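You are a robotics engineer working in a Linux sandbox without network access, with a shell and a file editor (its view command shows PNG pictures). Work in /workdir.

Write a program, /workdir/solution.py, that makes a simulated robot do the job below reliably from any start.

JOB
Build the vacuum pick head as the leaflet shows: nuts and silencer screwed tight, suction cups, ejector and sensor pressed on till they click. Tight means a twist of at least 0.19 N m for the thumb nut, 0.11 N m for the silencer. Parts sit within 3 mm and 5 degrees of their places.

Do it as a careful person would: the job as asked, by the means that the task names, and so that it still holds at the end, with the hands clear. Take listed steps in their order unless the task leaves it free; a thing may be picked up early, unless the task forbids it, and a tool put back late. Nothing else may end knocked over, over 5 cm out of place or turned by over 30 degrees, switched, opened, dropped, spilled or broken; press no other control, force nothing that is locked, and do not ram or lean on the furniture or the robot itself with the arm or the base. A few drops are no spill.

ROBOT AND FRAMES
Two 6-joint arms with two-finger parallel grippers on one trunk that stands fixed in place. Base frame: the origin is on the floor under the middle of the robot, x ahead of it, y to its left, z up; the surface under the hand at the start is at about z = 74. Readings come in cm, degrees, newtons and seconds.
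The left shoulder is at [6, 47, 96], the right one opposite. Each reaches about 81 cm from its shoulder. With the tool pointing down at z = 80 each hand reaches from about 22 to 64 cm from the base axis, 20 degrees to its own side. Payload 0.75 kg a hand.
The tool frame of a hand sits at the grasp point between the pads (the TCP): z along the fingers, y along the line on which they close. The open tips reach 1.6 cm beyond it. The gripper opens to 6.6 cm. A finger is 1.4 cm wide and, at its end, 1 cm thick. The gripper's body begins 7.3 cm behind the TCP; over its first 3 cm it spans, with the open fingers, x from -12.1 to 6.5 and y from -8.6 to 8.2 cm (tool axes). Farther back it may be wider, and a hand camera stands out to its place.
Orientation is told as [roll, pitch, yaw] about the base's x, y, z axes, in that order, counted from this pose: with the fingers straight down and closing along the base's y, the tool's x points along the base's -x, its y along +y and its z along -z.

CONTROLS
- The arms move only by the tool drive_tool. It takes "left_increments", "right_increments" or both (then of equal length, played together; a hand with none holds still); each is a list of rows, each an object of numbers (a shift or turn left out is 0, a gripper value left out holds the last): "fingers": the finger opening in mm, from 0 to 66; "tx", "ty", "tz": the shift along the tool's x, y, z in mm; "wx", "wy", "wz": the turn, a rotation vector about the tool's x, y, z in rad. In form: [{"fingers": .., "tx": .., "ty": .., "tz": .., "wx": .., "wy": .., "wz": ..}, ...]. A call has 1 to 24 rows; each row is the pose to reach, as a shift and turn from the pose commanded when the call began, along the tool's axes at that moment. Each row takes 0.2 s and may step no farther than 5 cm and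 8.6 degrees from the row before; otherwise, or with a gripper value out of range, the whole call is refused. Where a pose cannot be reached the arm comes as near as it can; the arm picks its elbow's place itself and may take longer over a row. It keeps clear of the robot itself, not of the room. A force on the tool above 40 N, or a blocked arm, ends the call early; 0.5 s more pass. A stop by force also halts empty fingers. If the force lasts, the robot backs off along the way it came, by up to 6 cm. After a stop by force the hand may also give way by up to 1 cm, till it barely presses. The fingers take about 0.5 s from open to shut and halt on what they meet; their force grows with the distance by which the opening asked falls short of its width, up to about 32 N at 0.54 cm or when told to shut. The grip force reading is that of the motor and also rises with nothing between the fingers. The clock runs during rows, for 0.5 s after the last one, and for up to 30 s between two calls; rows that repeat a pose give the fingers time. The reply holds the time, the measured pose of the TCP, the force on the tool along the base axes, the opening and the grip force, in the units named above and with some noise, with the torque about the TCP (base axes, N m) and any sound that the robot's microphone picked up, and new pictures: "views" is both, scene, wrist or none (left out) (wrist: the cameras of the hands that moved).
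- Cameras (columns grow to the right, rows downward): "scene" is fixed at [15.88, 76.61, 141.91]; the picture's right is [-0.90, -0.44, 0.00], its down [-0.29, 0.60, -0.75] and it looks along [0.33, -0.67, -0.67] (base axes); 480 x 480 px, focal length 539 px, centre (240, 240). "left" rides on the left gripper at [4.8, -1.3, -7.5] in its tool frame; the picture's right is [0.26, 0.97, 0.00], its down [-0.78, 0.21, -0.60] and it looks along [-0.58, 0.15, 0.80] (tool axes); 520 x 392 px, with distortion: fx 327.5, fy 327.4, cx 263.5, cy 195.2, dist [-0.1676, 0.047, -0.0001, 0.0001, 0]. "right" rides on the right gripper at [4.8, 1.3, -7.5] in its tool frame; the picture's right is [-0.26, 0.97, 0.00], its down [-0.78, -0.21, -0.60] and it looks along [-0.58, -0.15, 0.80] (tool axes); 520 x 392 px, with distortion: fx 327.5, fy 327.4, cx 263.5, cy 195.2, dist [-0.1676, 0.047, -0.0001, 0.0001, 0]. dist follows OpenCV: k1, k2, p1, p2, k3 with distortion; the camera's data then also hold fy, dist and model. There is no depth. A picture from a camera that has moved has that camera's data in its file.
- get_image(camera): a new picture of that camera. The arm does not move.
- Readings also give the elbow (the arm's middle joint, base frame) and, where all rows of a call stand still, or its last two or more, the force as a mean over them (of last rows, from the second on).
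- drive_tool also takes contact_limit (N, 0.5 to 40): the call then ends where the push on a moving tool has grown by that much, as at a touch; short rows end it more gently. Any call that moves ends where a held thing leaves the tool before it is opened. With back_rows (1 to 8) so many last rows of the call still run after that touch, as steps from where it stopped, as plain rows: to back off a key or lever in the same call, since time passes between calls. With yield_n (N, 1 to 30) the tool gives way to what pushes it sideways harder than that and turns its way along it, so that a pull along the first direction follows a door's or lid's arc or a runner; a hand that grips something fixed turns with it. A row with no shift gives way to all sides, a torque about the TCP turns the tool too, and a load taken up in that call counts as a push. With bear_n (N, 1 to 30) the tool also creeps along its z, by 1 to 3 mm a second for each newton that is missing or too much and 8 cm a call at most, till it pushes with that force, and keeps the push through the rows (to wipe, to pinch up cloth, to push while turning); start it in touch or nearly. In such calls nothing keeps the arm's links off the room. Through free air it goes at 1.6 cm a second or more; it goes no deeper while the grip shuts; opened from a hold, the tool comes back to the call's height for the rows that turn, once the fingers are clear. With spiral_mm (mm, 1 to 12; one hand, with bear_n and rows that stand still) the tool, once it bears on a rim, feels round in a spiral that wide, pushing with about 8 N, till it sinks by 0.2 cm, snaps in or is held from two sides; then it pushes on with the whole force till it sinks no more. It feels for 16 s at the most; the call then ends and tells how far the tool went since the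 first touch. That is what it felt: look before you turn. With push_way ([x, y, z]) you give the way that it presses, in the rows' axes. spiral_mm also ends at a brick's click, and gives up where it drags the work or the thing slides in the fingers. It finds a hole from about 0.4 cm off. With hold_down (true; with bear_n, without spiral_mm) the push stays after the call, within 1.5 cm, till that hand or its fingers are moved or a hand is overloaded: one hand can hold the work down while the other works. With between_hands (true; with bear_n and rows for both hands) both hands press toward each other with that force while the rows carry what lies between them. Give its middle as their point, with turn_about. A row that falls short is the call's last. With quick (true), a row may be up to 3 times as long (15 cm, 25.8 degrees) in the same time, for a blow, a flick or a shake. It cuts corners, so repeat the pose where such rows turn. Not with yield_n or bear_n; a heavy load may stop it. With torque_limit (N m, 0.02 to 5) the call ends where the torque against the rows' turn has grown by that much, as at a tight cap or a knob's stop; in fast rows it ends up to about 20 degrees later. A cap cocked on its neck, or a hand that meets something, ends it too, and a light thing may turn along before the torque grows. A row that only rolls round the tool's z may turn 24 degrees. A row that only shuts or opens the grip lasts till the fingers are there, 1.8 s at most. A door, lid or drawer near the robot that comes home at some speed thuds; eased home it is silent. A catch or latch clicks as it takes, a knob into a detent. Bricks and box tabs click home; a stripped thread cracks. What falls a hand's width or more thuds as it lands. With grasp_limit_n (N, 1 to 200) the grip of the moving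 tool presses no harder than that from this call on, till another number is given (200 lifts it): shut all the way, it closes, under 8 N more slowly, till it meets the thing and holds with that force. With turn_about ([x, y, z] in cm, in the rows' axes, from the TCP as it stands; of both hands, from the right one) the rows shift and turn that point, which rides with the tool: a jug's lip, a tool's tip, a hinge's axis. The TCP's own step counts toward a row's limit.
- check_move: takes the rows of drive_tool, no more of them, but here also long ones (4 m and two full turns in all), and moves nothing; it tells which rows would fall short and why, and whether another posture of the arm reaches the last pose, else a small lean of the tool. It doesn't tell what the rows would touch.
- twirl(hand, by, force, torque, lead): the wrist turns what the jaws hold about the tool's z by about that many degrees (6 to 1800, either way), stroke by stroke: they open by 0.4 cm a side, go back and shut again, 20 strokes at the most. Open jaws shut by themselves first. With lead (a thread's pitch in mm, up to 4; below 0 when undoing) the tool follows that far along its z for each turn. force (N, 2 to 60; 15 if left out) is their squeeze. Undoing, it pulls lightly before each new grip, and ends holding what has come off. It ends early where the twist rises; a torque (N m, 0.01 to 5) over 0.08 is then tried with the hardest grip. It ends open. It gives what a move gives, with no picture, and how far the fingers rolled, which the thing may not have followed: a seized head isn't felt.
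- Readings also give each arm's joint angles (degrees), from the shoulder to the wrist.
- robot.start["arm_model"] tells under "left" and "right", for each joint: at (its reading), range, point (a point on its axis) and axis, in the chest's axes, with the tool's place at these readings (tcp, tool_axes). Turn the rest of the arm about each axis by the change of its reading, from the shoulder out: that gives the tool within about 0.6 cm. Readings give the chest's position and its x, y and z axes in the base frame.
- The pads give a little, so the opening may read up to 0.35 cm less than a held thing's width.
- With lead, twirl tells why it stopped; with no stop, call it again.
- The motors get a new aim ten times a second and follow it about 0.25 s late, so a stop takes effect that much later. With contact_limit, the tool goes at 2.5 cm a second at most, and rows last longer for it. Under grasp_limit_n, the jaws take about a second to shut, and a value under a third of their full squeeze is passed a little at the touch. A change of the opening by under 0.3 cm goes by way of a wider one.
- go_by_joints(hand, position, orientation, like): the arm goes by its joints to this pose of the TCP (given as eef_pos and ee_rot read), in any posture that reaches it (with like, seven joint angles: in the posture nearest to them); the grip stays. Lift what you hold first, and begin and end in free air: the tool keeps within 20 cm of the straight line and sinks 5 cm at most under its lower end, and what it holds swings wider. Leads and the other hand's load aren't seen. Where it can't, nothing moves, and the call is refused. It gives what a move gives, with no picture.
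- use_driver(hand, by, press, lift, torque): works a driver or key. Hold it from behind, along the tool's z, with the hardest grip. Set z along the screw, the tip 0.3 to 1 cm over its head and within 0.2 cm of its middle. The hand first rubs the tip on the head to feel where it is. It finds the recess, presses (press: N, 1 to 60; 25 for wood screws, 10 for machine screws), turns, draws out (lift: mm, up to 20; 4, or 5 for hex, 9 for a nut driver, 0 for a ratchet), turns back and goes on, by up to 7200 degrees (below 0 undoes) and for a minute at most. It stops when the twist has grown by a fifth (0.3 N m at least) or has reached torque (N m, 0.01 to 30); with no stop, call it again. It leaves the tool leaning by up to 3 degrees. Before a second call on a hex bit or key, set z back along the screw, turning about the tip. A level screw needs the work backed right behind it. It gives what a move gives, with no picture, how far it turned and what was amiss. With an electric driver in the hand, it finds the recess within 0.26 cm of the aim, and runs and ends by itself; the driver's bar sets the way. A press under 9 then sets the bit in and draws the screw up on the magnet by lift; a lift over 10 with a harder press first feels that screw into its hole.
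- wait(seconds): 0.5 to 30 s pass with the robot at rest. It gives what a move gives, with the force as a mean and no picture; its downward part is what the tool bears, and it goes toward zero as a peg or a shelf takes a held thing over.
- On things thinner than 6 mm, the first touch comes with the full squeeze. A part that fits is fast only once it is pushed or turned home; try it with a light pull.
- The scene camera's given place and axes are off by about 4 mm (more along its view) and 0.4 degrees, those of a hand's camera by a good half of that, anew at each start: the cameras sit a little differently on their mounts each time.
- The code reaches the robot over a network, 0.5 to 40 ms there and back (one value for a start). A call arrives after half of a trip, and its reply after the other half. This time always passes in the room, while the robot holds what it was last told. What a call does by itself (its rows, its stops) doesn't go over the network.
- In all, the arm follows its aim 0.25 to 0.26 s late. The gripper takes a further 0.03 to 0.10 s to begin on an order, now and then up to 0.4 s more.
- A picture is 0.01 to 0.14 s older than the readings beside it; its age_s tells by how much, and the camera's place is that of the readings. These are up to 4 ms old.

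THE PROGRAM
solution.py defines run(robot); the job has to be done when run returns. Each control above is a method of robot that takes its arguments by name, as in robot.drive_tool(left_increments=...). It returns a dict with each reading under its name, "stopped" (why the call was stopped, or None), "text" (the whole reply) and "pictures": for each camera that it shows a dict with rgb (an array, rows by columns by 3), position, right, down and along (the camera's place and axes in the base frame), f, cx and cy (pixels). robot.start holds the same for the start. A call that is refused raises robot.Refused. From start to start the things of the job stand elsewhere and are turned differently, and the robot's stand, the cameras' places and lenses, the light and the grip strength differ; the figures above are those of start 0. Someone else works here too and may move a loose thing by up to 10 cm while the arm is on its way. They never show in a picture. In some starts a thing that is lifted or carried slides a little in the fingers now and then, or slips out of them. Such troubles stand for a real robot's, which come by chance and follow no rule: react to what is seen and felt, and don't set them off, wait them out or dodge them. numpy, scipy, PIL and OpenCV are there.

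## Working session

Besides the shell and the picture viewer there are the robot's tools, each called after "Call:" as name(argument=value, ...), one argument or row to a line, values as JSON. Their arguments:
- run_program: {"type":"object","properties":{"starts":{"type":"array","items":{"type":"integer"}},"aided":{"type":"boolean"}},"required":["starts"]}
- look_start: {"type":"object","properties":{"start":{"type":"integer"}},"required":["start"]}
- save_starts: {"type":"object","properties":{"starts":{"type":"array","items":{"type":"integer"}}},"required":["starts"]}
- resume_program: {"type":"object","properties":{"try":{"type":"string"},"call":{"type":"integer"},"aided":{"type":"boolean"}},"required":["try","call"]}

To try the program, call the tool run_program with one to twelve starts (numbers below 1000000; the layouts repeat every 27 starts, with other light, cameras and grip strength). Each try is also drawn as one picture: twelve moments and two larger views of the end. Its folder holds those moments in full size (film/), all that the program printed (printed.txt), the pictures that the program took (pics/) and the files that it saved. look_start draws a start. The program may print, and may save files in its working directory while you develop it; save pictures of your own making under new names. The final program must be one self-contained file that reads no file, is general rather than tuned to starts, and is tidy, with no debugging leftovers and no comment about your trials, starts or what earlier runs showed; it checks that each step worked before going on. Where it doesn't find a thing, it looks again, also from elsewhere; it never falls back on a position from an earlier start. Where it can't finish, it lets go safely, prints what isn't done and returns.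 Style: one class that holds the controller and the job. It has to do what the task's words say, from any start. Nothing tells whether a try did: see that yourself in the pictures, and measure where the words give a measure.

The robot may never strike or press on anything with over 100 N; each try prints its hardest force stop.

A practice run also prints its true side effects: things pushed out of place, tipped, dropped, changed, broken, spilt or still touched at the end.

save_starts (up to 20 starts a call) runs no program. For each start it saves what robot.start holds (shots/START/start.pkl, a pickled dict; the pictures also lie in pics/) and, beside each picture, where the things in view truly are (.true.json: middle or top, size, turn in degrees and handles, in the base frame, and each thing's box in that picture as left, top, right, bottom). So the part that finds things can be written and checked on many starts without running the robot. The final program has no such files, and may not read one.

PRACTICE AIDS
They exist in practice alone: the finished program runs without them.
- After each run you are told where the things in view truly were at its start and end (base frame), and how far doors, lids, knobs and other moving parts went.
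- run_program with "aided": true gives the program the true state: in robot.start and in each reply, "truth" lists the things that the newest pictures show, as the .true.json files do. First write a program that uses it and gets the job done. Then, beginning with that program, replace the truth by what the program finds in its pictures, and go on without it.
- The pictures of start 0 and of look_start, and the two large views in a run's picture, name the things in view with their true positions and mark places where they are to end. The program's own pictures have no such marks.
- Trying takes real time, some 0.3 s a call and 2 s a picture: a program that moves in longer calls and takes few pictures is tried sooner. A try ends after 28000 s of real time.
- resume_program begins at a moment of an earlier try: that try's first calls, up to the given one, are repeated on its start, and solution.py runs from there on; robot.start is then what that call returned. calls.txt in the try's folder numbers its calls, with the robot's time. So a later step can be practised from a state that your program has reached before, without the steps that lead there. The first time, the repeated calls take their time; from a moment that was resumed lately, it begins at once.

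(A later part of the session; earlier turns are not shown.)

```bash
cd /workdir && cat src/f_job.py
```

```text
    # ------------------------------------------------------------------------ taking and leaving

    def sight_part(self, hand, part, reaches):
        """Corrects a part's pose from where the hand is; the part must be about where it was."""
        shot, middle = self.look(hand), middle_of(part)
        tilt = (0.2 if part.kind.profile and part.pose[2, 2] > 0.99 else 1.0) * DEG
        prior = about(part.pose, middle, firmness((tilt, tilt, 6 * DEG), (0.6, 0.6, 0.06)))
        fit = fit_thing([shot], part.kind, part.pose, prior, reaches)
        note("  sight", part.kind.name, middle_of(Thing(part.kind, fit.pose)) - middle, round(angle_between(fit.pose[:3, 2], part.pose[:3, 2]) / DEG, 1), fit.count, round(fit.share, 2))  #D
        good = fit.share > 0.4 and norm(middle_of(Thing(part.kind, fit.pose)) - middle) < 1.0
        if good:
            part.pose = fit.pose
        return good

    def close_on(self, hand, width, squeeze=200):
        self.set_fingers(hand, 0, squeeze)
        if squeeze > 20: note("  shut", self.gap(hand), width)  #D
        if not width - 0.55 < self.gap(hand) < width + 0.4:
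            raise Setback("the fingers did not close on the part as they should")

    def grip(self, part, move):
        """Closes a hand on a part, looking at it before the way down and between the fingers."""
        tools, widths, _ = grasps_of(part.kind)
        hand, width = move.hand, widths[move.grasp]

        def tool():
            return level(part) @ tools[move.grasp, move.spin]

        self.travel(hand, tool() @ shift(z=-5), fingers=width + OPENING)
        if not self.sight_part(hand, part, (14, 9, 5, 3, 2)):
            raise Setback(f"the {part.kind.name} is not where it was")
        self.reach(hand, tool() @ shift(z=-2), 0.2, 0.3, 2)
        for _ in range(3):
            self.reach(hand, tool(), 0.1, 0.2, pace=1.0)
            self.sight_part(hand, part, (8, 5, 3, 2))
            miss = (inverse(tool()) @ self.tool(hand))[:3, 3]
            note("  at grasp", miss, truth_in_tool(self, hand, part))  #D
            if (np.abs(miss) < (0.22, 0.25, 0.33)).all():
                break
        held = seated(part.kind, inverse(self.tool(hand)) @ level(part))
        self.close_on(hand, width)
        self.load = Load(hand, part.kind, width, held, held)
        self.load.seen = self.sight_load(self.look(hand)).pose

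    def sight_load(self, shot, freedom=1.0, reaches=(14, 9, 5, 3, 2)):
        load = self.load
        bare = replace(shot, camera=self.mount[load.hand], hidden=np.zeros_like(shot.hidden))
        prior = firmness((0.3 * DEG, 4 * DEG, 0.3 * DEG), (0.3, 0.02, 0.3))
        prior = about(load.seen, (0, 0, 0.8), prior / freedom ** 2)
        return fit_thing([bare], load.kind, load.seen, prior, reaches, edges_past_fingers)

    def watch_load(self):
        """Looks whether the part is still held, and follows it if it has slid in the fingers."""
        load = self.load
        shot = self.look(load.hand)
        if self.gap(load.hand) < load.width - 0.7:
            raise Setback(f"the {load.kind.name} has slipped out")
        fit, still = self.sight_load(shot), self.sight_load(shot, 0.003, (2,))
        slid = fit.pose @ inverse(load.seen)
        note("  load", vector_of(slid)[1] / DEG, carry(slid, load.pose[:3, 3]) - load.pose[:3, 3], fit.count, still.count, round(fit.share, 2), "H", load.pose[:3, 3], truth_in_tool(self, load.hand, load))  #D
        if fit.share > 0.3 and fit.count > 1.15 * still.count + 2:
            load.pose, load.seen = slid @ load.pose, fit.pose
        return masked(shot, [Thing(load.kind, self.tool(load.hand) @ load.pose)], 3)

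    def lift(self, part, move):
        self.grip(part, move)
        self.loose.remove(part)
        if self.slide(move.hand, shift(z=3.5) @ self.tool(move.hand))["stopped"]:
            raise Setback(f"the {part.kind.name} did not come up")

    def let_go(self, hand):
        """Opens the fingers a little and draws them back."""
        self.relax(hand)
        self.set_fingers(hand, max(self.gap(hand), 0.2) + OPENING if self.load is None
                         else self.load.width + OPENING)
        self.load = None
        self.slide(hand, self.tool(hand) @ shift(z=-5))

    def best_spin(self, goal, seat=None):
        """Of the poses like the goal, the one to which the held part is most easily brought."""
        load = self.load
        goals = goal @ spins_of(load.kind)
        costs = self.tool_costs((goals @ inverse(load.pose))[None], np.array([load.width]),
                                self.things(), seat, -0.15)[HANDS.index(load.hand), 0]
        if np.isinf(costs).all():
            raise Setback(f"the {load.kind.name} cannot be brought there as it is held")
        return goals[costs.argmin()]

    def put_down(self, rest):
        load, hand = self.load, self.load.hand
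        rest = self.best_spin(rest)
        self.travel(hand, shift(z=3.5) @ rest @ inverse(load.pose))
        self.watch_load()
        tool = rest @ inverse(load.pose)
        self.reach(hand, shift(z=0.45) @ tool, 0.3, 0.25, 2)
        self.slide(hand, shift(z=-0.08) @ tool, 0.3, push=-1.5 * UP)
        note("  placed", self.tool(hand)[:3, 3] - tool[:3, 3], rest[:3, 3])  #D
        self.loose.append(Thing(load.kind, shift(*(self.tool(hand) - tool)[:2, 3]) @ rest))
        self.let_go(hand)

    def shift_part(self, part, move):
        """Takes a part to the rest of a move, and returns it as it then is."""
        note("SHIFT", part.kind.name, describe(part, move))  #D
        if np.isinf(move.cost):
            raise Setback(f"the {part.kind.name} cannot be grasped")
        self.lift(part, move)
        self.put_down(move.rest)
        return self.loose[-1]

    def put_aside(self, part, keep_clear):
        part = self.inspect(part)
        if part is None:
            raise Setback("a part in the way is not where it was")
        self.shift_part(part, self.way_aside(part, keep_clear))

    # ------------------------------------------------------------------------ moving by dragging

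    def bring_body_in_reach(self):
        """Drags the body by its bar till both hands together can screw all that is screwed."""
        while self.overreach(self.body) > 0:
            move, in_way = self.way_of_body()
            note("BODY", self.overreach(self.body), (move.rest - self.body)[:2, 3], vector_of(move.rest @ inverse(self.body))[2] / DEG, [p.kind.name for p in in_way], describe(Thing(BODY, self.body), move))  #D
            if in_way:
                way = [Thing(BODY, self.body @ motion(share * vector_of(inverse(self.body) @ move.rest)))
                       for share in (0.3, 0.6, 1.0)]
                self.put_aside(in_way[0], way)
            else:
                self.drag_body(move)
            self.spend()

    def drag_body(self, move):
        hand, grasp = move.hand, grasps_of(BODY)[0][move.grasp, 0]
        self.travel(hand, self.body @ grasp @ shift(z=-6), fingers=3.6 + OPENING)
        before = self.body
        if not self.refit_body([self.look(hand)]) or norm((self.body - before)[:3, 3]) > 1.5:
            raise Setback("the body is not where it was")
        for back in (2.5, 0):
            self.reach(hand, self.body @ grasp @ shift(z=-back), 0.15, 0.2)
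        self.close_on(hand, 3.6)
        grasp = inverse(self.body) @ self.tool(hand)
        try:
            self.haul(hand, move.rest @ grasp)
        finally:
            body = self.tool(hand) @ inverse(grasp)
            self.body = flat_pose(*carry(body, (0, BAR_Y, 1.8))[:2], bearing(body[:3, 0])) @ shift(y=-BAR_Y)
        self.let_go(hand)
        self.find_body(self.views(self.outline(), (24, 36)))
        note("  dragged", (self.body - move.rest)[:2, 3], vector_of(move.rest @ inverse(self.body))[2] / DEG, self.overreach(self.body))  #D

    def haul(self, hand, goal):
        """Moves the tool level to a pose, pulling the harder the more a load holds it back."""
        pull = np.zeros(3)
        for _ in range(4):
            if self.slide(hand, goal, 1.0, push=pull)["stopped"]:
                raise Setback("a dragged thing is stuck")
            miss = (goal - self.tool(hand))[:3, 3] * (1, 1, 0)
            note("  haul", miss, pull, self.tool(hand)[2, 3] - goal[2, 3])  #D
            if norm(miss) < 0.5:
                break
            pull = pull + unit(miss) * min(4 * norm(miss), 7)

    def sweep_strip(self, strip):
        """Draws a strip that lies beyond a grasp nearer, with the open fingers behind it."""
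        hand = min(HANDS, key=lambda name: norm(strip.pose[:3, 3] - self.shoulder[name]))
        flat = flat_pose(*strip.pose[:2, 3], bearing(strip.pose[:3, 0]), strip.pose[2, 3])
        if (flat[:3, 3] - self.shoulder[hand]) @ flat[:3, 1] < 0:
            flat = flat @ turn(z=np.pi)
        things = self.things(strip)
        free = [room_at(things, points_of(Thing(STRIP, flat @ shift(y=-way))) + 0.1 * UP).min() > 2.4
                for way in range(1, 13)]
        way = (free + [False]).index(False)
        tools = np.array([flat @ leaning_tool(x, 3.0, 0.5, np.pi / 2, lean * DEG) @ shift(-0.5, 0, -1.6)
                          for x in (0, -1.5, 1.5, -3, 3) for lean in range(0, 55, 5)])
        ends = shift(*-(way + 1.0) * flat[:3, 1]) @ tools
        costs = np.maximum(*(self.tool_costs(poses[:, None], np.full(len(poses), 5.3), things, least=0)
                             for poses in (tools, ends)))[HANDS.index(hand), :, 0]
        costs += 0.3 * norm((tools[:, :3, 3] - flat[:3, 3]) @ flat[:3, :1])
        note("SWEEP", way, costs.min(), costs.argmin())  #D
        if way < 2 or np.isinf(costs).all():
            raise Setback("the strip lies out of reach")
        tool = tools[costs.argmin()]
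        self.travel(hand, shift(z=3.5) @ tool, fingers=6.6)
        self.reach(hand, tool, 0.3, 0.12)
        self.haul(hand, ends[costs.argmin()])
        self.slide(hand, shift(*flat[:3, 1] + 0.5 * UP) @ self.tool(hand))
        self.slide(hand, shift(z=4) @ self.tool(hand))
        strip.pose = shift(*-way * flat[:3, 1]) @ strip.pose

    # ------------------------------------------------------------------------ mounting

    def fetch(self, seat):
        """Lifts a part for a seat, after whatever moves it takes to hold it rightly for that."""
        part = None
        while True:
            self.spend()
            if part is None:
                parts = [part for part in self.loose if part.kind is seat.kind]
                if not parts:
                    raise Setback(f"no {seat.kind.name} is to be seen")
                part = min(parts, key=lambda part: min(
                    self.way_to_seat(part, seat, self.things(part), 1).cost, 20) - 5 * part.merit)
            part = self.inspect(part)
            if part is None:
                raise Setback(f"the {seat.kind.name} is not where it was")
            askew = level(part) is not part.pose
            move = self.way_aside(part) if askew else self.way_to_seat(part, seat, self.things(part))
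            if np.isinf(move.cost):
                self.make_room(part, seat)
            elif move.rest is not None:
                part = self.shift_part(part, move)
            else:
                note("FETCH", part.kind.name, describe(part, move))  #D
                return self.lift(part, move)

    def make_room(self, part, seat):
        """Takes away a neighbour that bars a part's way, or draws the strip nearer."""
        ends = [part, Thing(seat.kind, self.body @ seat.pose)]
        near = sorted((other for other in self.loose if other is not part),
                      key=lambda other: room_at(ends, points_of(other), 20.0).min())[:3]
        for without in [[other] for other in near] + [near[:2], near]:
            if self.way_to_seat(part, seat, self.things(part, *without)).cost < np.inf:
                return self.put_aside(without[0], [])
        if part.kind is not STRIP:
            raise Setback(f"the {part.kind.name} cannot be grasped")
        return self.sweep_strip(part)

    def insert(self, seat):
        """Tries the held part on its seat, at places round about, till it goes home."""
        load, hand = self.load, self.load.hand
        place = inverse(self.body) @ self.best_spin(self.body @ seat.pose, seat)

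        def home():
            return self.body @ place @ inverse(load.pose)

        for pecks in (PECKS[:3], PECKS[:1] + PECKS[3:]):
            self.travel(hand, shift(z=seat.travel + 3.5) @ home())
            if not self.refit_body([self.watch_load()]):
                raise Setback("the body is not where it was")
            mark_bias(self, seat)  #D
            outward = turn(z=bearing(home()[:3, 3] - self.shoulder[hand]))
            for peck in pecks:
                entry = shift(*carry(outward, (*peck, seat.travel))) @ home()
                if self.enter(hand, seat, entry) and self.press(hand, seat, home()):
                    self.filled.append(seat)
                    return
                self.slide(hand, shift(z=(entry - self.tool(hand))[2, 3] + 0.8) @ self.tool(hand), 1.0)
        raise Setback(f"the {seat.kind.name} does not go home")

    def enter(self, hand, seat, entry):
        """Sets the part lightly on the mouth of its seat; tells whether it sinks in."""
        def sunk():
            return self.clicked() or self.tool(hand)[2, 3] < entry[2, 3] - seat.depth

        self.sounds = ""
        if self.tool(hand)[2, 3] > entry[2, 3] + 1.5:
            self.slide(hand, shift(z=1.0) @ entry)
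        self.reach(hand, shift(z=0.35) @ entry, 0.08, 0.25)
        before = self.tool(hand)[:3, 3] - entry[:3, 3]  #D
        stopped = self.slide(hand, shift(z=-0.1) @ entry, 0.25, push=-4 * UP, rest=2)["stopped"]
        first = self.tool(hand)[2, 3] - entry[2, 3]  #D
        if not stopped and not sunk():
            stopped = self.bear_down(hand, 4)["stopped"]
        note("  peck", seat.kind.name, before, first, self.tool(hand)[:3, 3] - entry[:3, 3], self.sounds, true_miss(self, seat), sunk())  #D
        if stopped:
            raise Setback("the arm was stopped at the seat: " + stopped)
        return sunk()

    def clicked(self):
        return "snap" in self.sounds or "click" in self.sounds

    def press(self, hand, seat, home):
        """Pushes a part that has entered down, step by step; tells whether it has got home."""
        def height():
            return self.tool(hand)[2, 3] - home[2, 3]

        def push_to(level):
            tool = shift(*(self.tool(hand) - home)[:2, 3], level) @ home
            return not self.slide(hand, tool, 0.3, push=-4 * UP, rest=2)["stopped"]

        if seat.twist or seat.click and self.clicked():
            return True
        while height() > 0.9:
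            before = height()
            if not push_to(before - 0.8) or height() > before - 0.25:
                note("  stuck", before, height())  #D
                return False
        force, going = 4, push_to(min(height() - 0.1, 0))
        while going and force < (seat.click or 7) and not self.clicked():
            force, going = force + 3, not self.bear_down(hand, 3)["stopped"]
        note("  pressed", force, height(), self.sounds)  #D
        return self.clicked() if seat.click else height() < 0.35

    def screw(self, hand, seat, width, turns):
        """Runs a part down its thread in a grip that slips at its seat, then tightens it."""
        self.load = None
        self.relax(hand)
        turned = STROKE - self.joints(hand)[5]
        self.roll(hand, STROKE, grasp_limit_n=8)
        upright = self.body @ seat.pose @ leaning_tool(0, 0, seat.kind.grips[0][2] + 0.9)
        self.relax(hand)
        self.set_fingers(hand, width + 0.8)
        self.slide(hand, shift(z=(upright - self.tool(hand))[2, 3]) @ self.tool(hand), 0.5)
        for _ in range(int(1.2 * seat.turns) + 5):
            self.roll(hand, -STROKE, width + 0.8)
            self.close_on(hand, width, 10)
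            stopped = self.roll(hand, STROKE, torque_limit=0.06)["stopped"]
            turned += STROKE + self.joints(hand)[5]
            note("  stroke", round(turned / DEG), bool(stopped), self.state[hand + "_ft_torque"][2])  #D
            if stopped:
                self.relax(hand)
            due = turned > 2 * np.pi * (0.4 * turns if stopped else turns + 0.5)
            if due and self.tighten(hand, seat, width):
                return
        raise Setback(f"the {seat.kind.name} does not get tight")

    def tighten(self, hand, seat, width):
        """Turns on with the hardest grip till the twist is well over what is asked for."""
        def twist_at(angle, fingers=None):
            return self.roll(hand, angle * DEG, fingers)[hand + "_ft_torque"][2]

        twist_at(-50, width + 0.8)
        friction = np.clip(twist_at(-45), 0.02, 0.08)
        self.close_on(hand, width)
        twist = 0.0
        for angle in range(-42, 46, 3):
            twist = max(twist, twist_at(angle) - friction)
            if twist > 1.5 * seat.twist or angle > -12 and twist < 0.07:
                break
        note("  tighten", angle, round(twist, 3), friction, self.sounds)  #D
        return twist > 1.15 * seat.twist

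    def sits_at(self, seat, shots):
        """How a part is off its seat: its pose in the seat's frame, or None if it is not there."""
        others = [thing for thing in self.mounted() if norm(thing.pose[:3, 3] - (self.body @ seat.pose)[:3, 3]) > 0.1]
        shots, fits = [masked(shot, [thing for thing in others if thing.pose[2, 3] > (self.body @ seat.pose)[2, 3] - 0.1 or thing.kind is not STRIP])
                       for shot in shots], []
        for height in (0, 0.5 * seat.travel, seat.travel):
            guess = self.body @ seat.pose @ shift(z=height)
            fits.append(fit_thing(shots, seat.kind, guess, firmness(0.7 * DEG, (0.04, 0.04, 0.3)), (6, 4, 3, 2)))
        fit = max(fits, key=lambda fit: fit.share)
        off = inverse(self.body @ seat.pose) @ fit.pose
        note("  sits", seat.kind.name, off[:3, 3], np.array([f.share for f in fits]), fit.count, truth_on_body(self, Thing(seat.kind, fit.pose), True))  #D
        return off if fit.share > 0.35 else None

    def check(self, seat):
        """Looks at a mounted part from the side; tells whether it sits in its place."""
        part, shots = Thing(seat.kind, self.body @ seat.pose), []
        for _ in range(3):
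            points = middle_of(part) + hole(0, 0, 0, 6.0, 8)[0]
            shots.append(self.view(points, (19, 28), shots, 45 * DEG))
            self.refit_body(shots)
            off = self.sits_at(seat, shots)
            if off is not None and norm(off[:3, 3]) < 0.22:
                return True
        if off is None:
            self.filled.remove(seat)
            raise Setback(f"the {seat.kind.name} is not on its seat")
        return False

    def regrip(self, seat):
        """Takes hold of a part that stands on its seat but is not yet fast."""
        part = Thing(seat.kind, self.body @ seat.pose @ shift(z=0.3))
        self.filled.remove(seat)
        source = self.handling_costs(seat.kind, part.pose, self.things(), seat)
        self.filled.append(seat)
        move = self.best_move(source, [None], np.zeros((1, 1, 1)), 0)
        if np.isinf(move.cost):
            raise Setback(f"the {seat.kind.name} cannot be grasped on its seat")
        self.grip(part, move)
        load, self.load = self.load, None
        spin = max(spins_of(seat.kind), key=lambda spin: np.trace(inverse(self.body @ seat.pose @ spin) @ part.pose))
        if not self.press(load.hand, seat, self.body @ seat.pose @ spin @ inverse(load.pose)):
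            self.filled.remove(seat)
            self.load = load
            raise Setback(f"the {seat.kind.name} does not go home")
        return load

    def mount_part(self, seat):
        if seat in self.filled:
            load, turns = self.regrip(seat), 0
        else:
            self.fetch(seat)
            load, turns = self.load, seat.turns
            self.insert(seat)
        if seat.twist:
            self.screw(load.hand, seat, load.width, turns)
        self.let_go(load.hand)
        if self.check(seat):
            self.finished.append(seat)

    # ------------------------------------------------------------------------ the job

    def spend(self):
        """Counts an effort, so that no step is tried for ever."""
        self.patience -= 1
        if self.state["clock"] > 1900: self.patience = -1  #D
        if self.patience < 0:
            raise Unfinished(f"a step failed again and again ({self.trouble})")

    def free_hands(self):
        """Puts down what is still held, and draws the fingers back from whatever they are at."""
        if self.load is not None and self.gap(self.load.hand) > self.load.width - 0.7:
            try:
                self.rescue_load()
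            except Setback:
                pass
        for hand in HANDS:
            if self.load is not None and self.load.hand == hand or self.tool(hand)[2, 3] < TABLE + 9:
                self.let_go(hand)

    def rescue_load(self):
        load = self.load
        self.slide(load.hand, shift(z=4) @ self.tool(load.hand))
        self.watch_load()
        ways = [way for way in attitudes(load.kind, 8) if way[2, 2] > -0.2]
        rests = self.resting_places(load.kind, self.things(), ways, 2 + 8 // len(ways),
                                    SIDE[load.hand] * 20)
        tools = np.array([rest @ spins_of(load.kind) @ inverse(load.pose) for rest in rests])
        costs = self.tool_costs(tools, np.full(len(rests), load.width), self.things(), least=0)
        costs = costs[HANDS.index(load.hand)].min(1) + [3 * (rest[2, 2] < 0.9) for rest in rests]
        self.put_down(rests[costs.argmin()])

    def persist(self, done, step):
        """Repeats a step till it is done; after a setback, clears the hands and looks round."""
        self.patience = 24
        while not done():
            self.spend()
            try:
                if self.trouble:
                    self.free_hands()
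                    self.survey()
                    self.trouble = None
                step()
            except Setback as setback:
                note("SETBACK", setback)  #D
                self.trouble = str(setback)
                self.patience -= 2

    def prepare(self):
        """Finds the body, by the fixed camera or else from above, and calibrates the arms on it."""
        for attempt in range(4):
            try:
                shots = self.overview(attempt - 1) if attempt else [self.look("scene")]
                if self.locate_body(shots) and self.calibrate():
                    return
            except Setback as setback:
                note("SETBACK", setback)  #D
            self.offsets, self.mount = {hand: np.zeros(6) for hand in HANDS}, dict(self.stated_mount)
        raise Unfinished("the body was not seen well enough to calibrate the arms")

    def build(self):
        try:
            self.prepare()
            checkpoint(self, "cal")  #D
            self.assemble()
        except (Setback, Unfinished) as trouble:
            print("Stopped:", trouble)
        self.withdraw()

    def assemble(self):
        self.trouble = self.trouble or "the table has not been looked over"
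        for seat in SEATS:
            self.persist(lambda: not self.trouble and self.overreach(self.body) <= 0
                         or not self.wanted(SILENCER), self.bring_body_in_reach)
            self.persist(lambda: seat in self.finished, partial(self.mount_part, seat))
            checkpoint(self, str(SEATS.index(seat)))  #D

    def withdraw(self):
        try:
            self.free_hands()
            self.park("left")
            if self.body is None:
                self.park("right")
            else:
                self.view(self.outline(), (36, 46), hands=["right"])
        except Setback as trouble:
            print("The hands are not clear:", trouble)
        missing = [seat.kind.name for seat in SEATS if seat not in self.finished]
        print("Not done: " + ", ".join(missing) if missing else "The pick head is built.")


def run(robot):
    PickHeadBuilder(robot).build()
```

```bash
cd /workdir && cat src/c_parts.py
```

```text
# ---------------------------------------------------------------------------- shapes

@dataclass(frozen=True, eq=False)
class Solid:
    """A box, or a cylinder about its z."""
    pose: np.ndarray
    half: np.ndarray
    is_round: bool = False


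@dataclass(frozen=True, eq=False)
class Kind:
    """A sort of thing. Its frame lies at the middle of its underside, z up as it is mounted.

    solids are the room it takes. Its outline is that of a profile of (radius, z) corners turned
    about z, or of boxes, and shows the tint above the height plug. Marks are dark spots on its
    top and underside. A grip is (x, y, z, turn about z, width); symmetry is the number of turns
    about z that leave it the same.
    """
    name: str
    solids: tuple
    profile: tuple = ()
    boxes: tuple = ()
    tint: tuple = (0.0, 0.0, 0.0)
    plug: float = 0.0
    top_marks: tuple = ()
    under_marks: tuple = ()
    grips: tuple = ()
    symmetry: int = 24
    most_lean: float = 150.0
    lying: tuple = (90,)


@dataclass(eq=False)
class Thing:
    kind: Kind
    pose: np.ndarray
    merit: float = 1.0


@dataclass(frozen=True, eq=False)
class Seat:
    """A part's place on the body, and how far above that it meets the mouth of its seat.

    It has entered once it has sunk by depth. It is made fast by a push of up to click newtons, or
    else by so many turns and a twist.
    """
    kind: Kind
    pose: np.ndarray
    travel: float
    depth: float = 0.35
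    click: float = 0.0
    twist: float = 0.0
    turns: float = 0.0


def block(low, high):
    return Solid(shift(*np.add(low, high) / 2), np.subtract(high, low) / 2)


def post(x, y, radius, top):
    return Solid(shift(x, y, top / 2), np.array([radius, radius, top / 2]), True)


def turned(name, profile, grip, width, **more):
    radius, height = np.max(profile, 0)
    return Kind(name, (post(0, 0, radius, height),), profile, grips=((0, 0, grip, 0, width),),
                **more)


def hole(x, y, z, radius, count=20):
    return circle_edge((x, y, z), radius, -BRIGHTER, count)


def rim(z, radius):
    return circle_edge((0, 0, z), radius, ANY_STEP)


PLATE = ((-14.5, -5.65, 0.0), (14.5, 5.65, 0.6))
BAR = ((-14.0, -4.6, 0.6), (14.0, -1.0, 2.6))
BLOCK = ((-7.5, 1.6, 0.6), (7.5, 5.0, 2.45))
BAR_Y, BLOCK_Y, WASHER_TOP, STUD_TOP = -2.8, 3.3, 2.93, 4.8
PORT_XS, STUD_XS = (-7.5, -2.5, 2.5, 7.5), (-12.4, 12.4)
EJECTOR_X, SENSOR_X = -5.5, 5.5
HOUSING = ((-1.35, -1.05, 0.97), (1.35, 1.05, 3.26))
STRIP_BOX = ((-13.7, -1.4, 0.0), (13.7, 1.4, 0.8))
STEM_TRAY = ((-9.8, -5.5, 0.0), (9.8, 5.5, 0.6))
FITTING_TRAY = ((-8.5, -5.5, 0.0), (8.5, 5.5, 0.6))
REST_BOXES = (((-4.4, -2.0, 0.0), (4.4, 2.0, 0.3)), ((-5.6, -2.8, 0.0), (-4.4, 2.8, 1.2)),
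              ((4.4, -2.8, 0.0), (5.6, 2.8, 1.2)))

BODY = Kind("body", (block(*PLATE), block(*BAR), block(*BLOCK),
                     *(post(x, BAR_Y, 0.35, STUD_TOP) for x in STUD_XS)),
            grips=tuple((x, BAR_Y, 1.8, face, 3.6) for x in (-10, -5, 0, 5, 10) for face in (0, 180)),
            symmetry=1, most_lean=45)
BODY_BUT_BAR = replace(BODY, solids=BODY.solids[:1] + BODY.solids[2:])
BODY_BUT_STUDS = replace(BODY, solids=BODY.solids[:3])
STUD = turned("stud", ((0.3, 0), (0.3, 4.65), (0.2, STUD_TOP)), 0, 0)
STEM = turned("stem", ((0.55, 0), (0.55, 1.2), (0.95, 1.2), (0.95, 1.45), (0.6, 1.45), (0.6, 4.25),
                       (0.3, 4.65), (0.28, 5.0), (0.12, 5.2)), 3.2, 1.2, tint=(0.55, 0.25, -0.8),
              lying=(97,), most_lean=105)
CUP = turned("cup", ((0.78, 0), (0.78, 0.65), (1.12, 0.97), (0.88, 1.24), (1.19, 1.85),
                     (1.19, 1.9)), 1.4, 2.3, tint=(-0.65, 0.75, -0.1),
             under_marks=(hole(0, 0, 0, 0.3), rim(0, 0.75)), lying=(88, 70))
NUT = turned("nut", ((0.6, 0), (0.6, 0.4), (1.27, 0.4), (1.27, 1.5)), 0.95, 2.5,
             top_marks=(hole(0, 0, 1.5, 0.32, 30),), under_marks=(hole(0, 0, 0, 0.32, 30), rim(0, 0.6)),
             lying=(90, 40))
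SILENCER = turned("silencer", ((0.45, 0), (0.45, 0.7), (1.0, 0.7), (1.25, 1.1), (1.25, 4.25),
                               (1.05, 4.5)),
                  3.0, 2.5, top_marks=(rim(4.5, 1.05),), under_marks=(rim(0, 0.45),))
EJECTOR = turned("ejector", ((0.55, 0), (0.55, 1.35), (0.95, 1.35), (0.94, 3.0), (0.8, 3.2)),
                 2.4, 1.9, tint=(0.8, -0.25, -0.55), plug=1.35, under_marks=(hole(0, 0, 0, 0.55),))
SENSOR = Kind("sensor", (block((-1.4, -1.1, 0), (1.4, 1.1, 3.3)),),
              boxes=(HOUSING, ((-0.58, -0.39, 0), (0.58, 0.39, 0.97))), tint=(0.5, 0.3, -0.8),
              plug=0.97, top_marks=tuple(rectangle_edges((-1.05, -0.78), (1.05, 0.78), 3.3,
                                                         -BRIGHTER, 0.15)),
              grips=((0, 0, 2.3, 0, 2.2), (0, 0, 2.3, 90, 2.8)), symmetry=2)
STRIP = Kind("strip", (block(*STRIP_BOX),), boxes=(STRIP_BOX,),
             top_marks=tuple(hole(x, 0, 0.8, 0.7 if x in PORT_XS else 0.37, 16)
                             for x in PORT_XS + STUD_XS),
             grips=tuple((x, 0, 0.5, 0, 2.8) for x in (0, -2, 2, -4.5, 4.5)), symmetry=2,
             most_lean=45, lying=())
STEM_STAND = Kind("stem stand", (block(*STEM_TRAY), *(post(x, 3, 1.05, 1.9) for x in PORT_XS),
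                                 *(post(x, -3, 0.3, 1.4) for x in PORT_XS)),
                  boxes=(STEM_TRAY,), tint=-BRIGHTER,
                  top_marks=tuple(hole(x, 3, 1.9, 0.62) for x in PORT_XS))
FITTING_STAND = Kind("fitting stand", (block(*FITTING_TRAY), post(-5.7, 3, 1.05, 2.1),
                                       post(0, 3, 0.95, 1.6), block((4.4, 1.9, 0), (7, 4.1, 1.7)),
                                       *(post(x, -3, 0.3, 1.4) for x in (-2.9, 2.9))),
                     boxes=(FITTING_TRAY,), tint=-BRIGHTER,
                     top_marks=(hole(-5.7, 3, 2.1, 0.65), hole(0, 3, 1.5, 0.5),
                                hole(5.7, 3, 1.6, 0.6)))
STRIP_REST = Kind("strip rest", tuple(block(*box) for box in REST_BOXES), boxes=REST_BOXES,
                  tint=-BRIGHTER)
STANDS = (STEM_STAND, FITTING_STAND, STRIP_REST)
BOARD = turn(-28 * DEG) @ shift(0, 4, 15)
LEAFLET = Kind("leaflet", (Solid(BOARD, np.array([21.3, 4.0, 15.3])),))
TRAYS = (STEM_STAND, FITTING_STAND)
PEDESTAL = Thing(Kind("pedestal", (block((-20, -36, -10), (18, 36, 11.5)),)), shift(z=TABLE))
UNSEEN = Kind("unseen", (block((-50, -70, 0), (30, 70, 9)), Solid(BOARD, np.array([70, 4.0, 15.3]))))

SEATS = (*(Seat(STEM, shift(x, BAR_Y, 1.4), 1.2) for x in PORT_XS),
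         Seat(STRIP, shift(0, BAR_Y, WASHER_TOP), 3.67),
         *(Seat(NUT, shift(x, BAR_Y, 3.73), 1.07, 0.26, twist=0.19, turns=6) for x in STUD_XS),
         Seat(SILENCER, shift(0, BLOCK_Y, 1.75), 0.7, twist=0.11, turns=3),
         Seat(EJECTOR, shift(EJECTOR_X, BLOCK_Y, 1.1), 1.35, click=21),
         Seat(SENSOR, shift(SENSOR_X, BLOCK_Y, 1.55), 0.9, 0.3, click=21),
         *(Seat(CUP, shift(x, BAR_Y, 6.05), 0.55, 0.25, click=12) for x in PORT_XS))


def corners_of(solid):
    count = 12 if solid.is_round else 4
    angles = (np.arange(count) + 0.5) * 2 * np.pi / count
    ring = np.c_[np.cos(angles), np.sin(angles)] / np.cos(np.pi / count)
    return carry(solid.pose, np.array([(x, y, z) for x, y in ring for z in (-1, 1)]) * solid.half)


def merit_of(thing):
    return thing.merit


def middle_of(thing):
    return (thing.pose @ thing.kind.solids[0].pose)[:3, 3]


def points_of(thing):
    """Points along the edges of a thing's main solid."""
    corners = carry(thing.pose, corners_of(thing.kind.solids[0]))
    return np.linspace(corners, np.roll(corners, 2, 0), 96 // len(corners) - 3, False).reshape(-1, 3)


def distance_to(solid, local):
    """How far points, given in a solid's own axes, lie outside it."""
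    if solid.is_round:
        beyond = np.c_[norm(local[:, :2]), np.abs(local[:, 2])] - solid.half[1:]
    else:
        beyond = np.abs(local) - solid.half
    return norm(np.maximum(beyond, 0)) + np.minimum(beyond.max(-1), 0)


def room_at(things, points, most=8.0):
    """How far each point is from the nearest of the things, as far as most."""
    flat = np.reshape(points, (-1, 3))
    room = np.full(len(flat), most)
    low, high = flat.min(0, initial=1e3), flat.max(0, initial=-1e3)
    for thing in things:
        for solid in thing.kind.solids:
            pose = thing.pose @ solid.pose
            middle, extent = pose[:3, 3], np.abs(pose[:3, :3]) @ solid.half + most
            if (middle + extent > low).all() and (middle - extent < high).all():
                near = np.flatnonzero(flat[:, 2] < middle[2] + extent[2])
                near = near[(np.abs(flat[near, :2] - middle[:2]) < extent[:2]).all(1)]
                apart = distance_to(solid, carry(inverse(pose), flat[near]))
                room[near] = np.minimum(room[near], apart)
    return room.reshape(np.shape(points)[:-1])


def silhouettes(shot, things):
    mask = np.zeros_like(shot.hidden)
    for thing in things:
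        for solid in thing.kind.solids:
            corners = carry(inverse(shot.camera) @ thing.pose, corners_of(solid))
            if not solid.is_round:
                corners = np.linspace(corners[:, None], corners[None], 7).reshape(-1, 3)
            ahead = corners[corners[:, 2] > 0.5 * norm(corners[:, :2])]
            if len(ahead) > 2:
                paint_hull(mask, project(shot.lens, ahead))
    return mask


def masked(shot, things, margin=1):
    """The shot with these things hidden too."""
    return replace(shot, hidden=shot.hidden | grown(silhouettes(shot, things), margin))


# ---------------------------------------------------------------------------- edges of shapes

def eye_of(shot, pose):
    return (inverse(pose) @ shot.camera)[:3, 3]


def behind_box(eye, points, box):
    """Which points the box hides from the eye."""
    rays = eye - points + 1e-9
    a, b = (np.add(box[0], 0.04) - points) / rays, (np.add(box[1], -0.04) - points) / rays
    leave = np.maximum(a, b).min(1)
    return (np.minimum(a, b).max(1) < leave) & (leave > 0)


@lru_cache
def rings_of(kind):
    return joined([circle_edge((0, 0, z), radius, kind.tint, int(12 + 30 * radius))
                   for radius, z in kind.profile])


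def turned_outline(kind, eye):
    """The outline of a part that is round about its z, as seen from the eye."""
    radii, heights = np.array(kind.profile).T
    edges = [rings_of(kind)]
    for (r0, z0), (r1, z1) in zip(kind.profile, kind.profile[1:]):
        apart = r0 + (r1 - r0) * (eye[2] - z0) / max(z1 - z0, 1e-9)
        if z1 > z0 + 0.2 and abs(apart) < norm(eye[:2]):
            for side in (1, -1):
                spoke = turn(z=bearing(eye) + side * np.arccos(apart / norm(eye[:2])))[:3, 0]
                edges.append(line_edge(r0 * spoke + z0 * UP, r1 * spoke + z1 * UP, kind.tint, 0.15))
    points, tangents, steps = joined(edges)
    sight = unit(eye - points) + 1e-9
    left = unit(np.cross(sight, tangents))
    inward = np.where((left * points)[:, :2].sum(1) < 0, 1, -1)[:, None]
    beside = points - 0.025 * inward * left
    nearest = -(beside * sight)[:, :2].sum(1) / norm(sight[:, :2]) ** 2
    along = np.c_[(heights - beside[:, 2:]) / sight[:, 2:], nearest]
    rays = beside[:, None] + along[..., None] * sight[:, None]
    widths = np.c_[np.tile(radii, (len(rays), 1)), np.interp(rays[:, -1, 2], heights, radii, 0, 0)]
    return chosen((points, tangents * inward, steps), (norm(rays[..., :2]) > widths).all(1))


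def box_outline(box, eye, step):
    """The edges of a box that lie between a face turned to the eye and one turned away."""
    box, edges = np.array(box), []
    spacing = np.clip(np.ptp(box, axis=0).max() / 20, 0.15, 0.5)
    facing = np.array([eye < box[0], eye > box[1]])
    for axis in range(3):
        a, b = (axis + 1) % 3, (axis + 2) % 3
        for i, j in ((0, 0), (0, 1), (1, 0), (1, 1)):
            if facing[i, a] != facing[j, b]:
                ends = box.copy()
                ends[:, a], ends[:, b] = box[i, a], box[j, b]
                inward = np.cross(eye - ends[0], ends[1] - ends[0]) @ (box.mean(0) - ends[0])
                edges.append(line_edge(*ends[::1 if inward > 0 else -1], step, spacing))
    return edges


def edges_of_kind(kind, shot, pose):
    """All that the shot would show of the edges of a thing in this pose."""
    eye = eye_of(shot, pose)
    edges = [turned_outline(kind, eye)] if kind.profile else [hole(0, 0, 0, 0, 0)]
    for box in kind.boxes:
        edges += box_outline(box, eye, kind.tint)
    points, tangents, steps = joined(edges)
    edges = [(points, tangents, steps * (points[:, 2:] >= kind.plug))]
    for marks, side in ((kind.top_marks, 1), (kind.under_marks, -1)):
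        edges += [(points, side * tangents, steps) for points, tangents, steps in marks
                  if side * unit(eye - points[0])[2] > 0.3]
    edges = joined(edges)
    for box in kind.boxes:
        edges = chosen(edges, ~behind_box(eye, edges[0], box))
    return edges


@lru_cache
def body_edge_sets():
    """The edges along the top and the foot of bar and block, and those of the holes."""
    tops = (rectangle_edges(*BAR, BAR[1][2], BLUER)
            + rectangle_edges(*BLOCK, BLOCK[1][2], -BRIGHTER))
    feet = (rectangle_edges(*BAR, BAR[0][2], BLUER)
            + rectangle_edges(*BLOCK, BLOCK[0][2], -BRIGHTER))
    holes = [hole(x, BAR_Y, BAR[1][2], 0.63) for x in PORT_XS]
    holes += [circle_edge((x, BAR_Y, WASHER_TOP), 0.8, ANY_STEP) for x in STUD_XS]
    holes += [hole(EJECTOR_X, BLOCK_Y, BLOCK[1][2], 0.65), hole(0, BLOCK_Y, BLOCK[1][2], 0.515)]
    return joined(tops), joined(feet), joined(holes)


def body_edges(shot, pose, details=True):
    """The body's outline in a shot; with details also its inner edges and holes."""
    eye = eye_of(shot, pose)
    tops, feet, holes = body_edge_sets()
    facing = (np.cross(tops[1], UP) * (eye - tops[0])).sum(1) > 0
    sets = [chosen(tops, ~facing), chosen(feet, facing)]
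    if details:
        sets += [holes, chosen((tops[0], tops[1], 0 * tops[2]), facing)]
    edges = joined(sets)
    return chosen(edges, ~behind_box(eye, edges[0], BAR) & ~behind_box(eye, edges[0], BLOCK))


def edges_among(things, kind, shot, pose):
    """The edges of a thing that the things round it do not hide."""
    if kind is BODY_BUT_STUDS:
        edges = joined([body_edges(shot, pose), *rectangle_edges(*PLATE, PLATE[1][2], ANY_STEP, 1)])
    else:
        edges = edges_of_kind(kind, shot, pose)
    edges = chosen(edges, sample(shot.hidden, pixels_of(shot, carry(pose, edges[0]))[None], 1)[0] == 0)
    points = carry(pose, edges[0])[:, None]
    rays = points + unit(shot.camera[:3, 3] - points) * np.arange(0.2, 9, 0.4)[:, None]
    return chosen(edges, room_at(things, rays, 0.1).min(1, initial=1) > 0.03)


def assembly_edges(seats, shot, pose):
    """The edges that the body shows with these seats filled."""
    pieces = [(BODY_BUT_STUDS, np.eye(4))] + [(STUD, shift(x, BAR_Y)) for x in STUD_XS]
    pieces += [(seat.kind, seat.pose) for seat in seats]
    things, sets = [Thing(kind, pose @ place) for kind, place in pieces], []
    for thing, (kind, place) in zip(things, pieces):
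        others = [other for other in things if other is not thing or kind is BODY_BUT_STUDS]
        points, tangents, steps = edges_among(others, kind, shot, thing.pose)
        sets.append(chosen((carry(place, points), tangents @ place[:3, :3].T, steps),
                           slice(None, None, 2 if kind.profile else 1)))
    return joined(sets)


def about(pose, point, information):
    """Information given in base axes about a point, in the axes of a pose."""
    to_point = adjoint(shift(*-np.asarray(point)) @ pose)
    return to_point.T @ information @ to_point


def fit_thing(shots, kind, guess, prior, reaches, edges_of=edges_of_kind):
    """Fits a thing to the shots; the spin of a round part cannot be seen and is left alone."""
    no_spin = np.diag([0, 0, 1e8 * bool(kind.profile), 0, 0, 0])
    return fit_model(shots, partial(edges_of, kind), guess, prior + no_spin, reaches)


# ---------------------------------------------------------------------------- the gripper

FINGER_OUTLINE = (((1.539, 1.779, -2.0), (0.812, 0.213, 1.627)),
                  ((0.526, -0.007, 1.627), (-0.158, -0.013, 1.62)),
                  ((-0.158, -0.013, 1.62), (-2.206, 0.559, -4.0)))
FINGER_BLADE = np.array([(0.82, 0, 1.63), (0.82, 0.21, 1.63), (-0.16, 0, 1.63),
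                         (-0.16, 0.2, 1.63), (1.95, 2.65, -4.0), (2.2, 0.2, -4.3),
                         (-3.2, 0.8, -6.7), (-3.2, 2.6, -6.7), (1.0, 2.6, -6.7)])
FINGER_KNUCKLE = np.array([(1.65 + 1.15 * np.cos(a), y, -4.9 + 1.15 * np.sin(a))
                           for a in np.arange(12) * np.pi / 6 for y in (0.45, 2.7)]
                          + [(x, y, -7.0) for x in (0.0, 2.2) for y in (0.6, 2.7)])
# Rows of z, lowest x, highest x and thickness.
FINGER_SECTIONS = np.array([(-7.3, -3.2, 2.4, 2.7), (-5.8, -2.9, 2.8, 2.7), (-4.5, -2.4, 2.8, 2.7),
                            (-3.2, -1.9, 1.9, 2.3), (-2.0, -1.5, 1.6, 1.8), (-1.0, -1.1, 1.35, 1.4),
                            (-0.2, -0.8, 1.2, 1.1), (0.5, -0.55, 1.05, 0.85),
                            (1.1, -0.35, 0.95, 0.65), (1.62, -0.2, 0.85, 0.5)])
# Rows of x, y, z and radius: rail, camera, counterweight and wrist.
PALM_BALLS = np.array([(x, y, -8.7, 1.5) for x in (-1.0, 1.0) for y in np.linspace(-7.2, 7.2, 9)]
                      + [(5.3, y, -8.3, 1.4) for y in (-1.3, 0.0, 1.3)]
                      + [(x, y, -11.7, 2.3) for x in (-10.0, -7.0, -4.0) for y in (-0.8, 0.8)]
                      + [(-1.0, 0.0, z, 4.3) for z in (-13.0, -17.0, -21.0)])


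def on_finger(points, gap, side):
    return np.add(points, (0, gap / 2, 0)) * (1, side, 1)


def finger_edges(shot, _):
    return joined([line_edge(*on_finger(ends, shot.gap, side)[::side], -BRIGHTER, 0.2)
                   for side in (1, -1) for ends in FINGER_OUTLINE])


def finger_mask(lens, shape, mount, gap, margin):
    mask = np.zeros(shape, np.uint8)
    for side in (1, -1):
        for piece in (FINGER_BLADE, FINGER_KNUCKLE):
            corners = carry(inverse(mount), on_finger(piece, gap, side))
            between = np.linspace(corners[:, None], corners[None], 5).reshape(-1, 3)
            paint_hull(mask, project(lens, between))
    return grown(mask, margin)


def edges_past_fingers(kind, shot, pose):
    """The edges of a part between the fingers that these do not hide, all in the tool's axes."""
    edges = edges_of_kind(kind, shot, pose)
    points = carry(pose, edges[0])
    x, y, z = np.linspace(points, shot.camera[:3, 3], 40)[1:30].T
    low, high, thick = (np.interp(z, FINGER_SECTIONS[:, 0], column)
                        for column in FINGER_SECTIONS.T[1:])
    depth = np.abs(y) - shot.gap / 2
    inside = (z < 1.7) & (x > low) & (x < high + 0.05) & (depth > -0.03) & (depth < thick)
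    return chosen(edges, ~inside.any(1))


def finger_points(narrow, wide):
    """Points round the room that the fingers take between these two openings."""
    return np.array([(x, side * y, z) for z, low, high, thick in FINGER_SECTIONS
                     for x in np.linspace(low, high, 2 + int((high - low) / 1.1))
                     for y in (narrow / 2, (narrow + wide) / 4 + thick / 2, wide / 2 + thick)
                     for side in (1, -1)])


def gripper_room(tools, narrow, wide, things, most, load=()):
    """For each tool pose, how far the gripper and its load's points stay off things and table."""
    fingers = np.vstack([finger_points(narrow, wide), np.reshape(load, (-1, 3))])
    fingers, balls = carry_all(tools, fingers), carry_all(tools, PALM_BALLS[:, :3])
    fingers = np.minimum(room_at(things, fingers, most), fingers[..., 2] - TABLE + 0.2)
    balls = np.minimum(room_at(things, balls, most + 5), balls[..., 2] - TABLE)
    return np.minimum(fingers.min(-1), (balls - PALM_BALLS[:, 3] - 0.5).min(-1))


# ---------------------------------------------------------------------------- grasps

OPENING = 1.3


def spins_of(kind):
    return np.array([turn(z=2 * np.pi * i / kind.symmetry) for i in range(kind.symmetry)])


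@lru_cache
def grasps_of(kind):
    """Tool poses in a part's frame, indexed [grasp, spin], with each grasp's width and cost.

    A grasp leans the tool about the line on which the fingers close, and has the part more or
    less deep between them. Spins that leave the part the same leave the grasp the same.
    """
    tools, widths, costs = [], [], []
    for x, y, z, face, width in kind.grips:
        for lean in np.arange(-kind.most_lean, kind.most_lean + 1, 7.5):
            for pinch in (0.5, 0.9, 1.25):
                tool = leaning_tool(x, y, z, face * DEG, lean * DEG) @ shift(z=-pinch)
                tools.append(spins_of(kind) @ tool)
                widths.append(width)
                costs.append(0.6 * pinch + 0.003 * abs(lean) + 0.02 * x ** 2)
    return np.array(tools), np.array(widths), np.array(costs)


def seated(kind, held):
    """A part's pose in the tool's axes, once the flat pads have centred and aligned it."""
    faces = [turn(z=face * DEG + half)[:3, 1] for *_, face, _ in kind.grips for half in (0, np.pi)]
    across = held[1, :3] * (1, 1, 0) if kind.profile else max(faces, key=held[1, :3].dot)
    grip = np.array(kind.grips[0][:3])
    place = carry(held, grip) * (1, 0, 1)
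    pose = held @ swing(across, held[1, :3])
    return shift(*place - carry(pose, grip)) @ pose


def level(part):
    """The pose that a part is grasped by: its own, or for a strip askew that of one lying flat."""
    if part.kind is STRIP and abs(part.pose[2, 1]) > 0.15:
        return flat_pose(*middle_of(part)[:2], bearing(part.pose[:3, 0]))
    return part.pose
```

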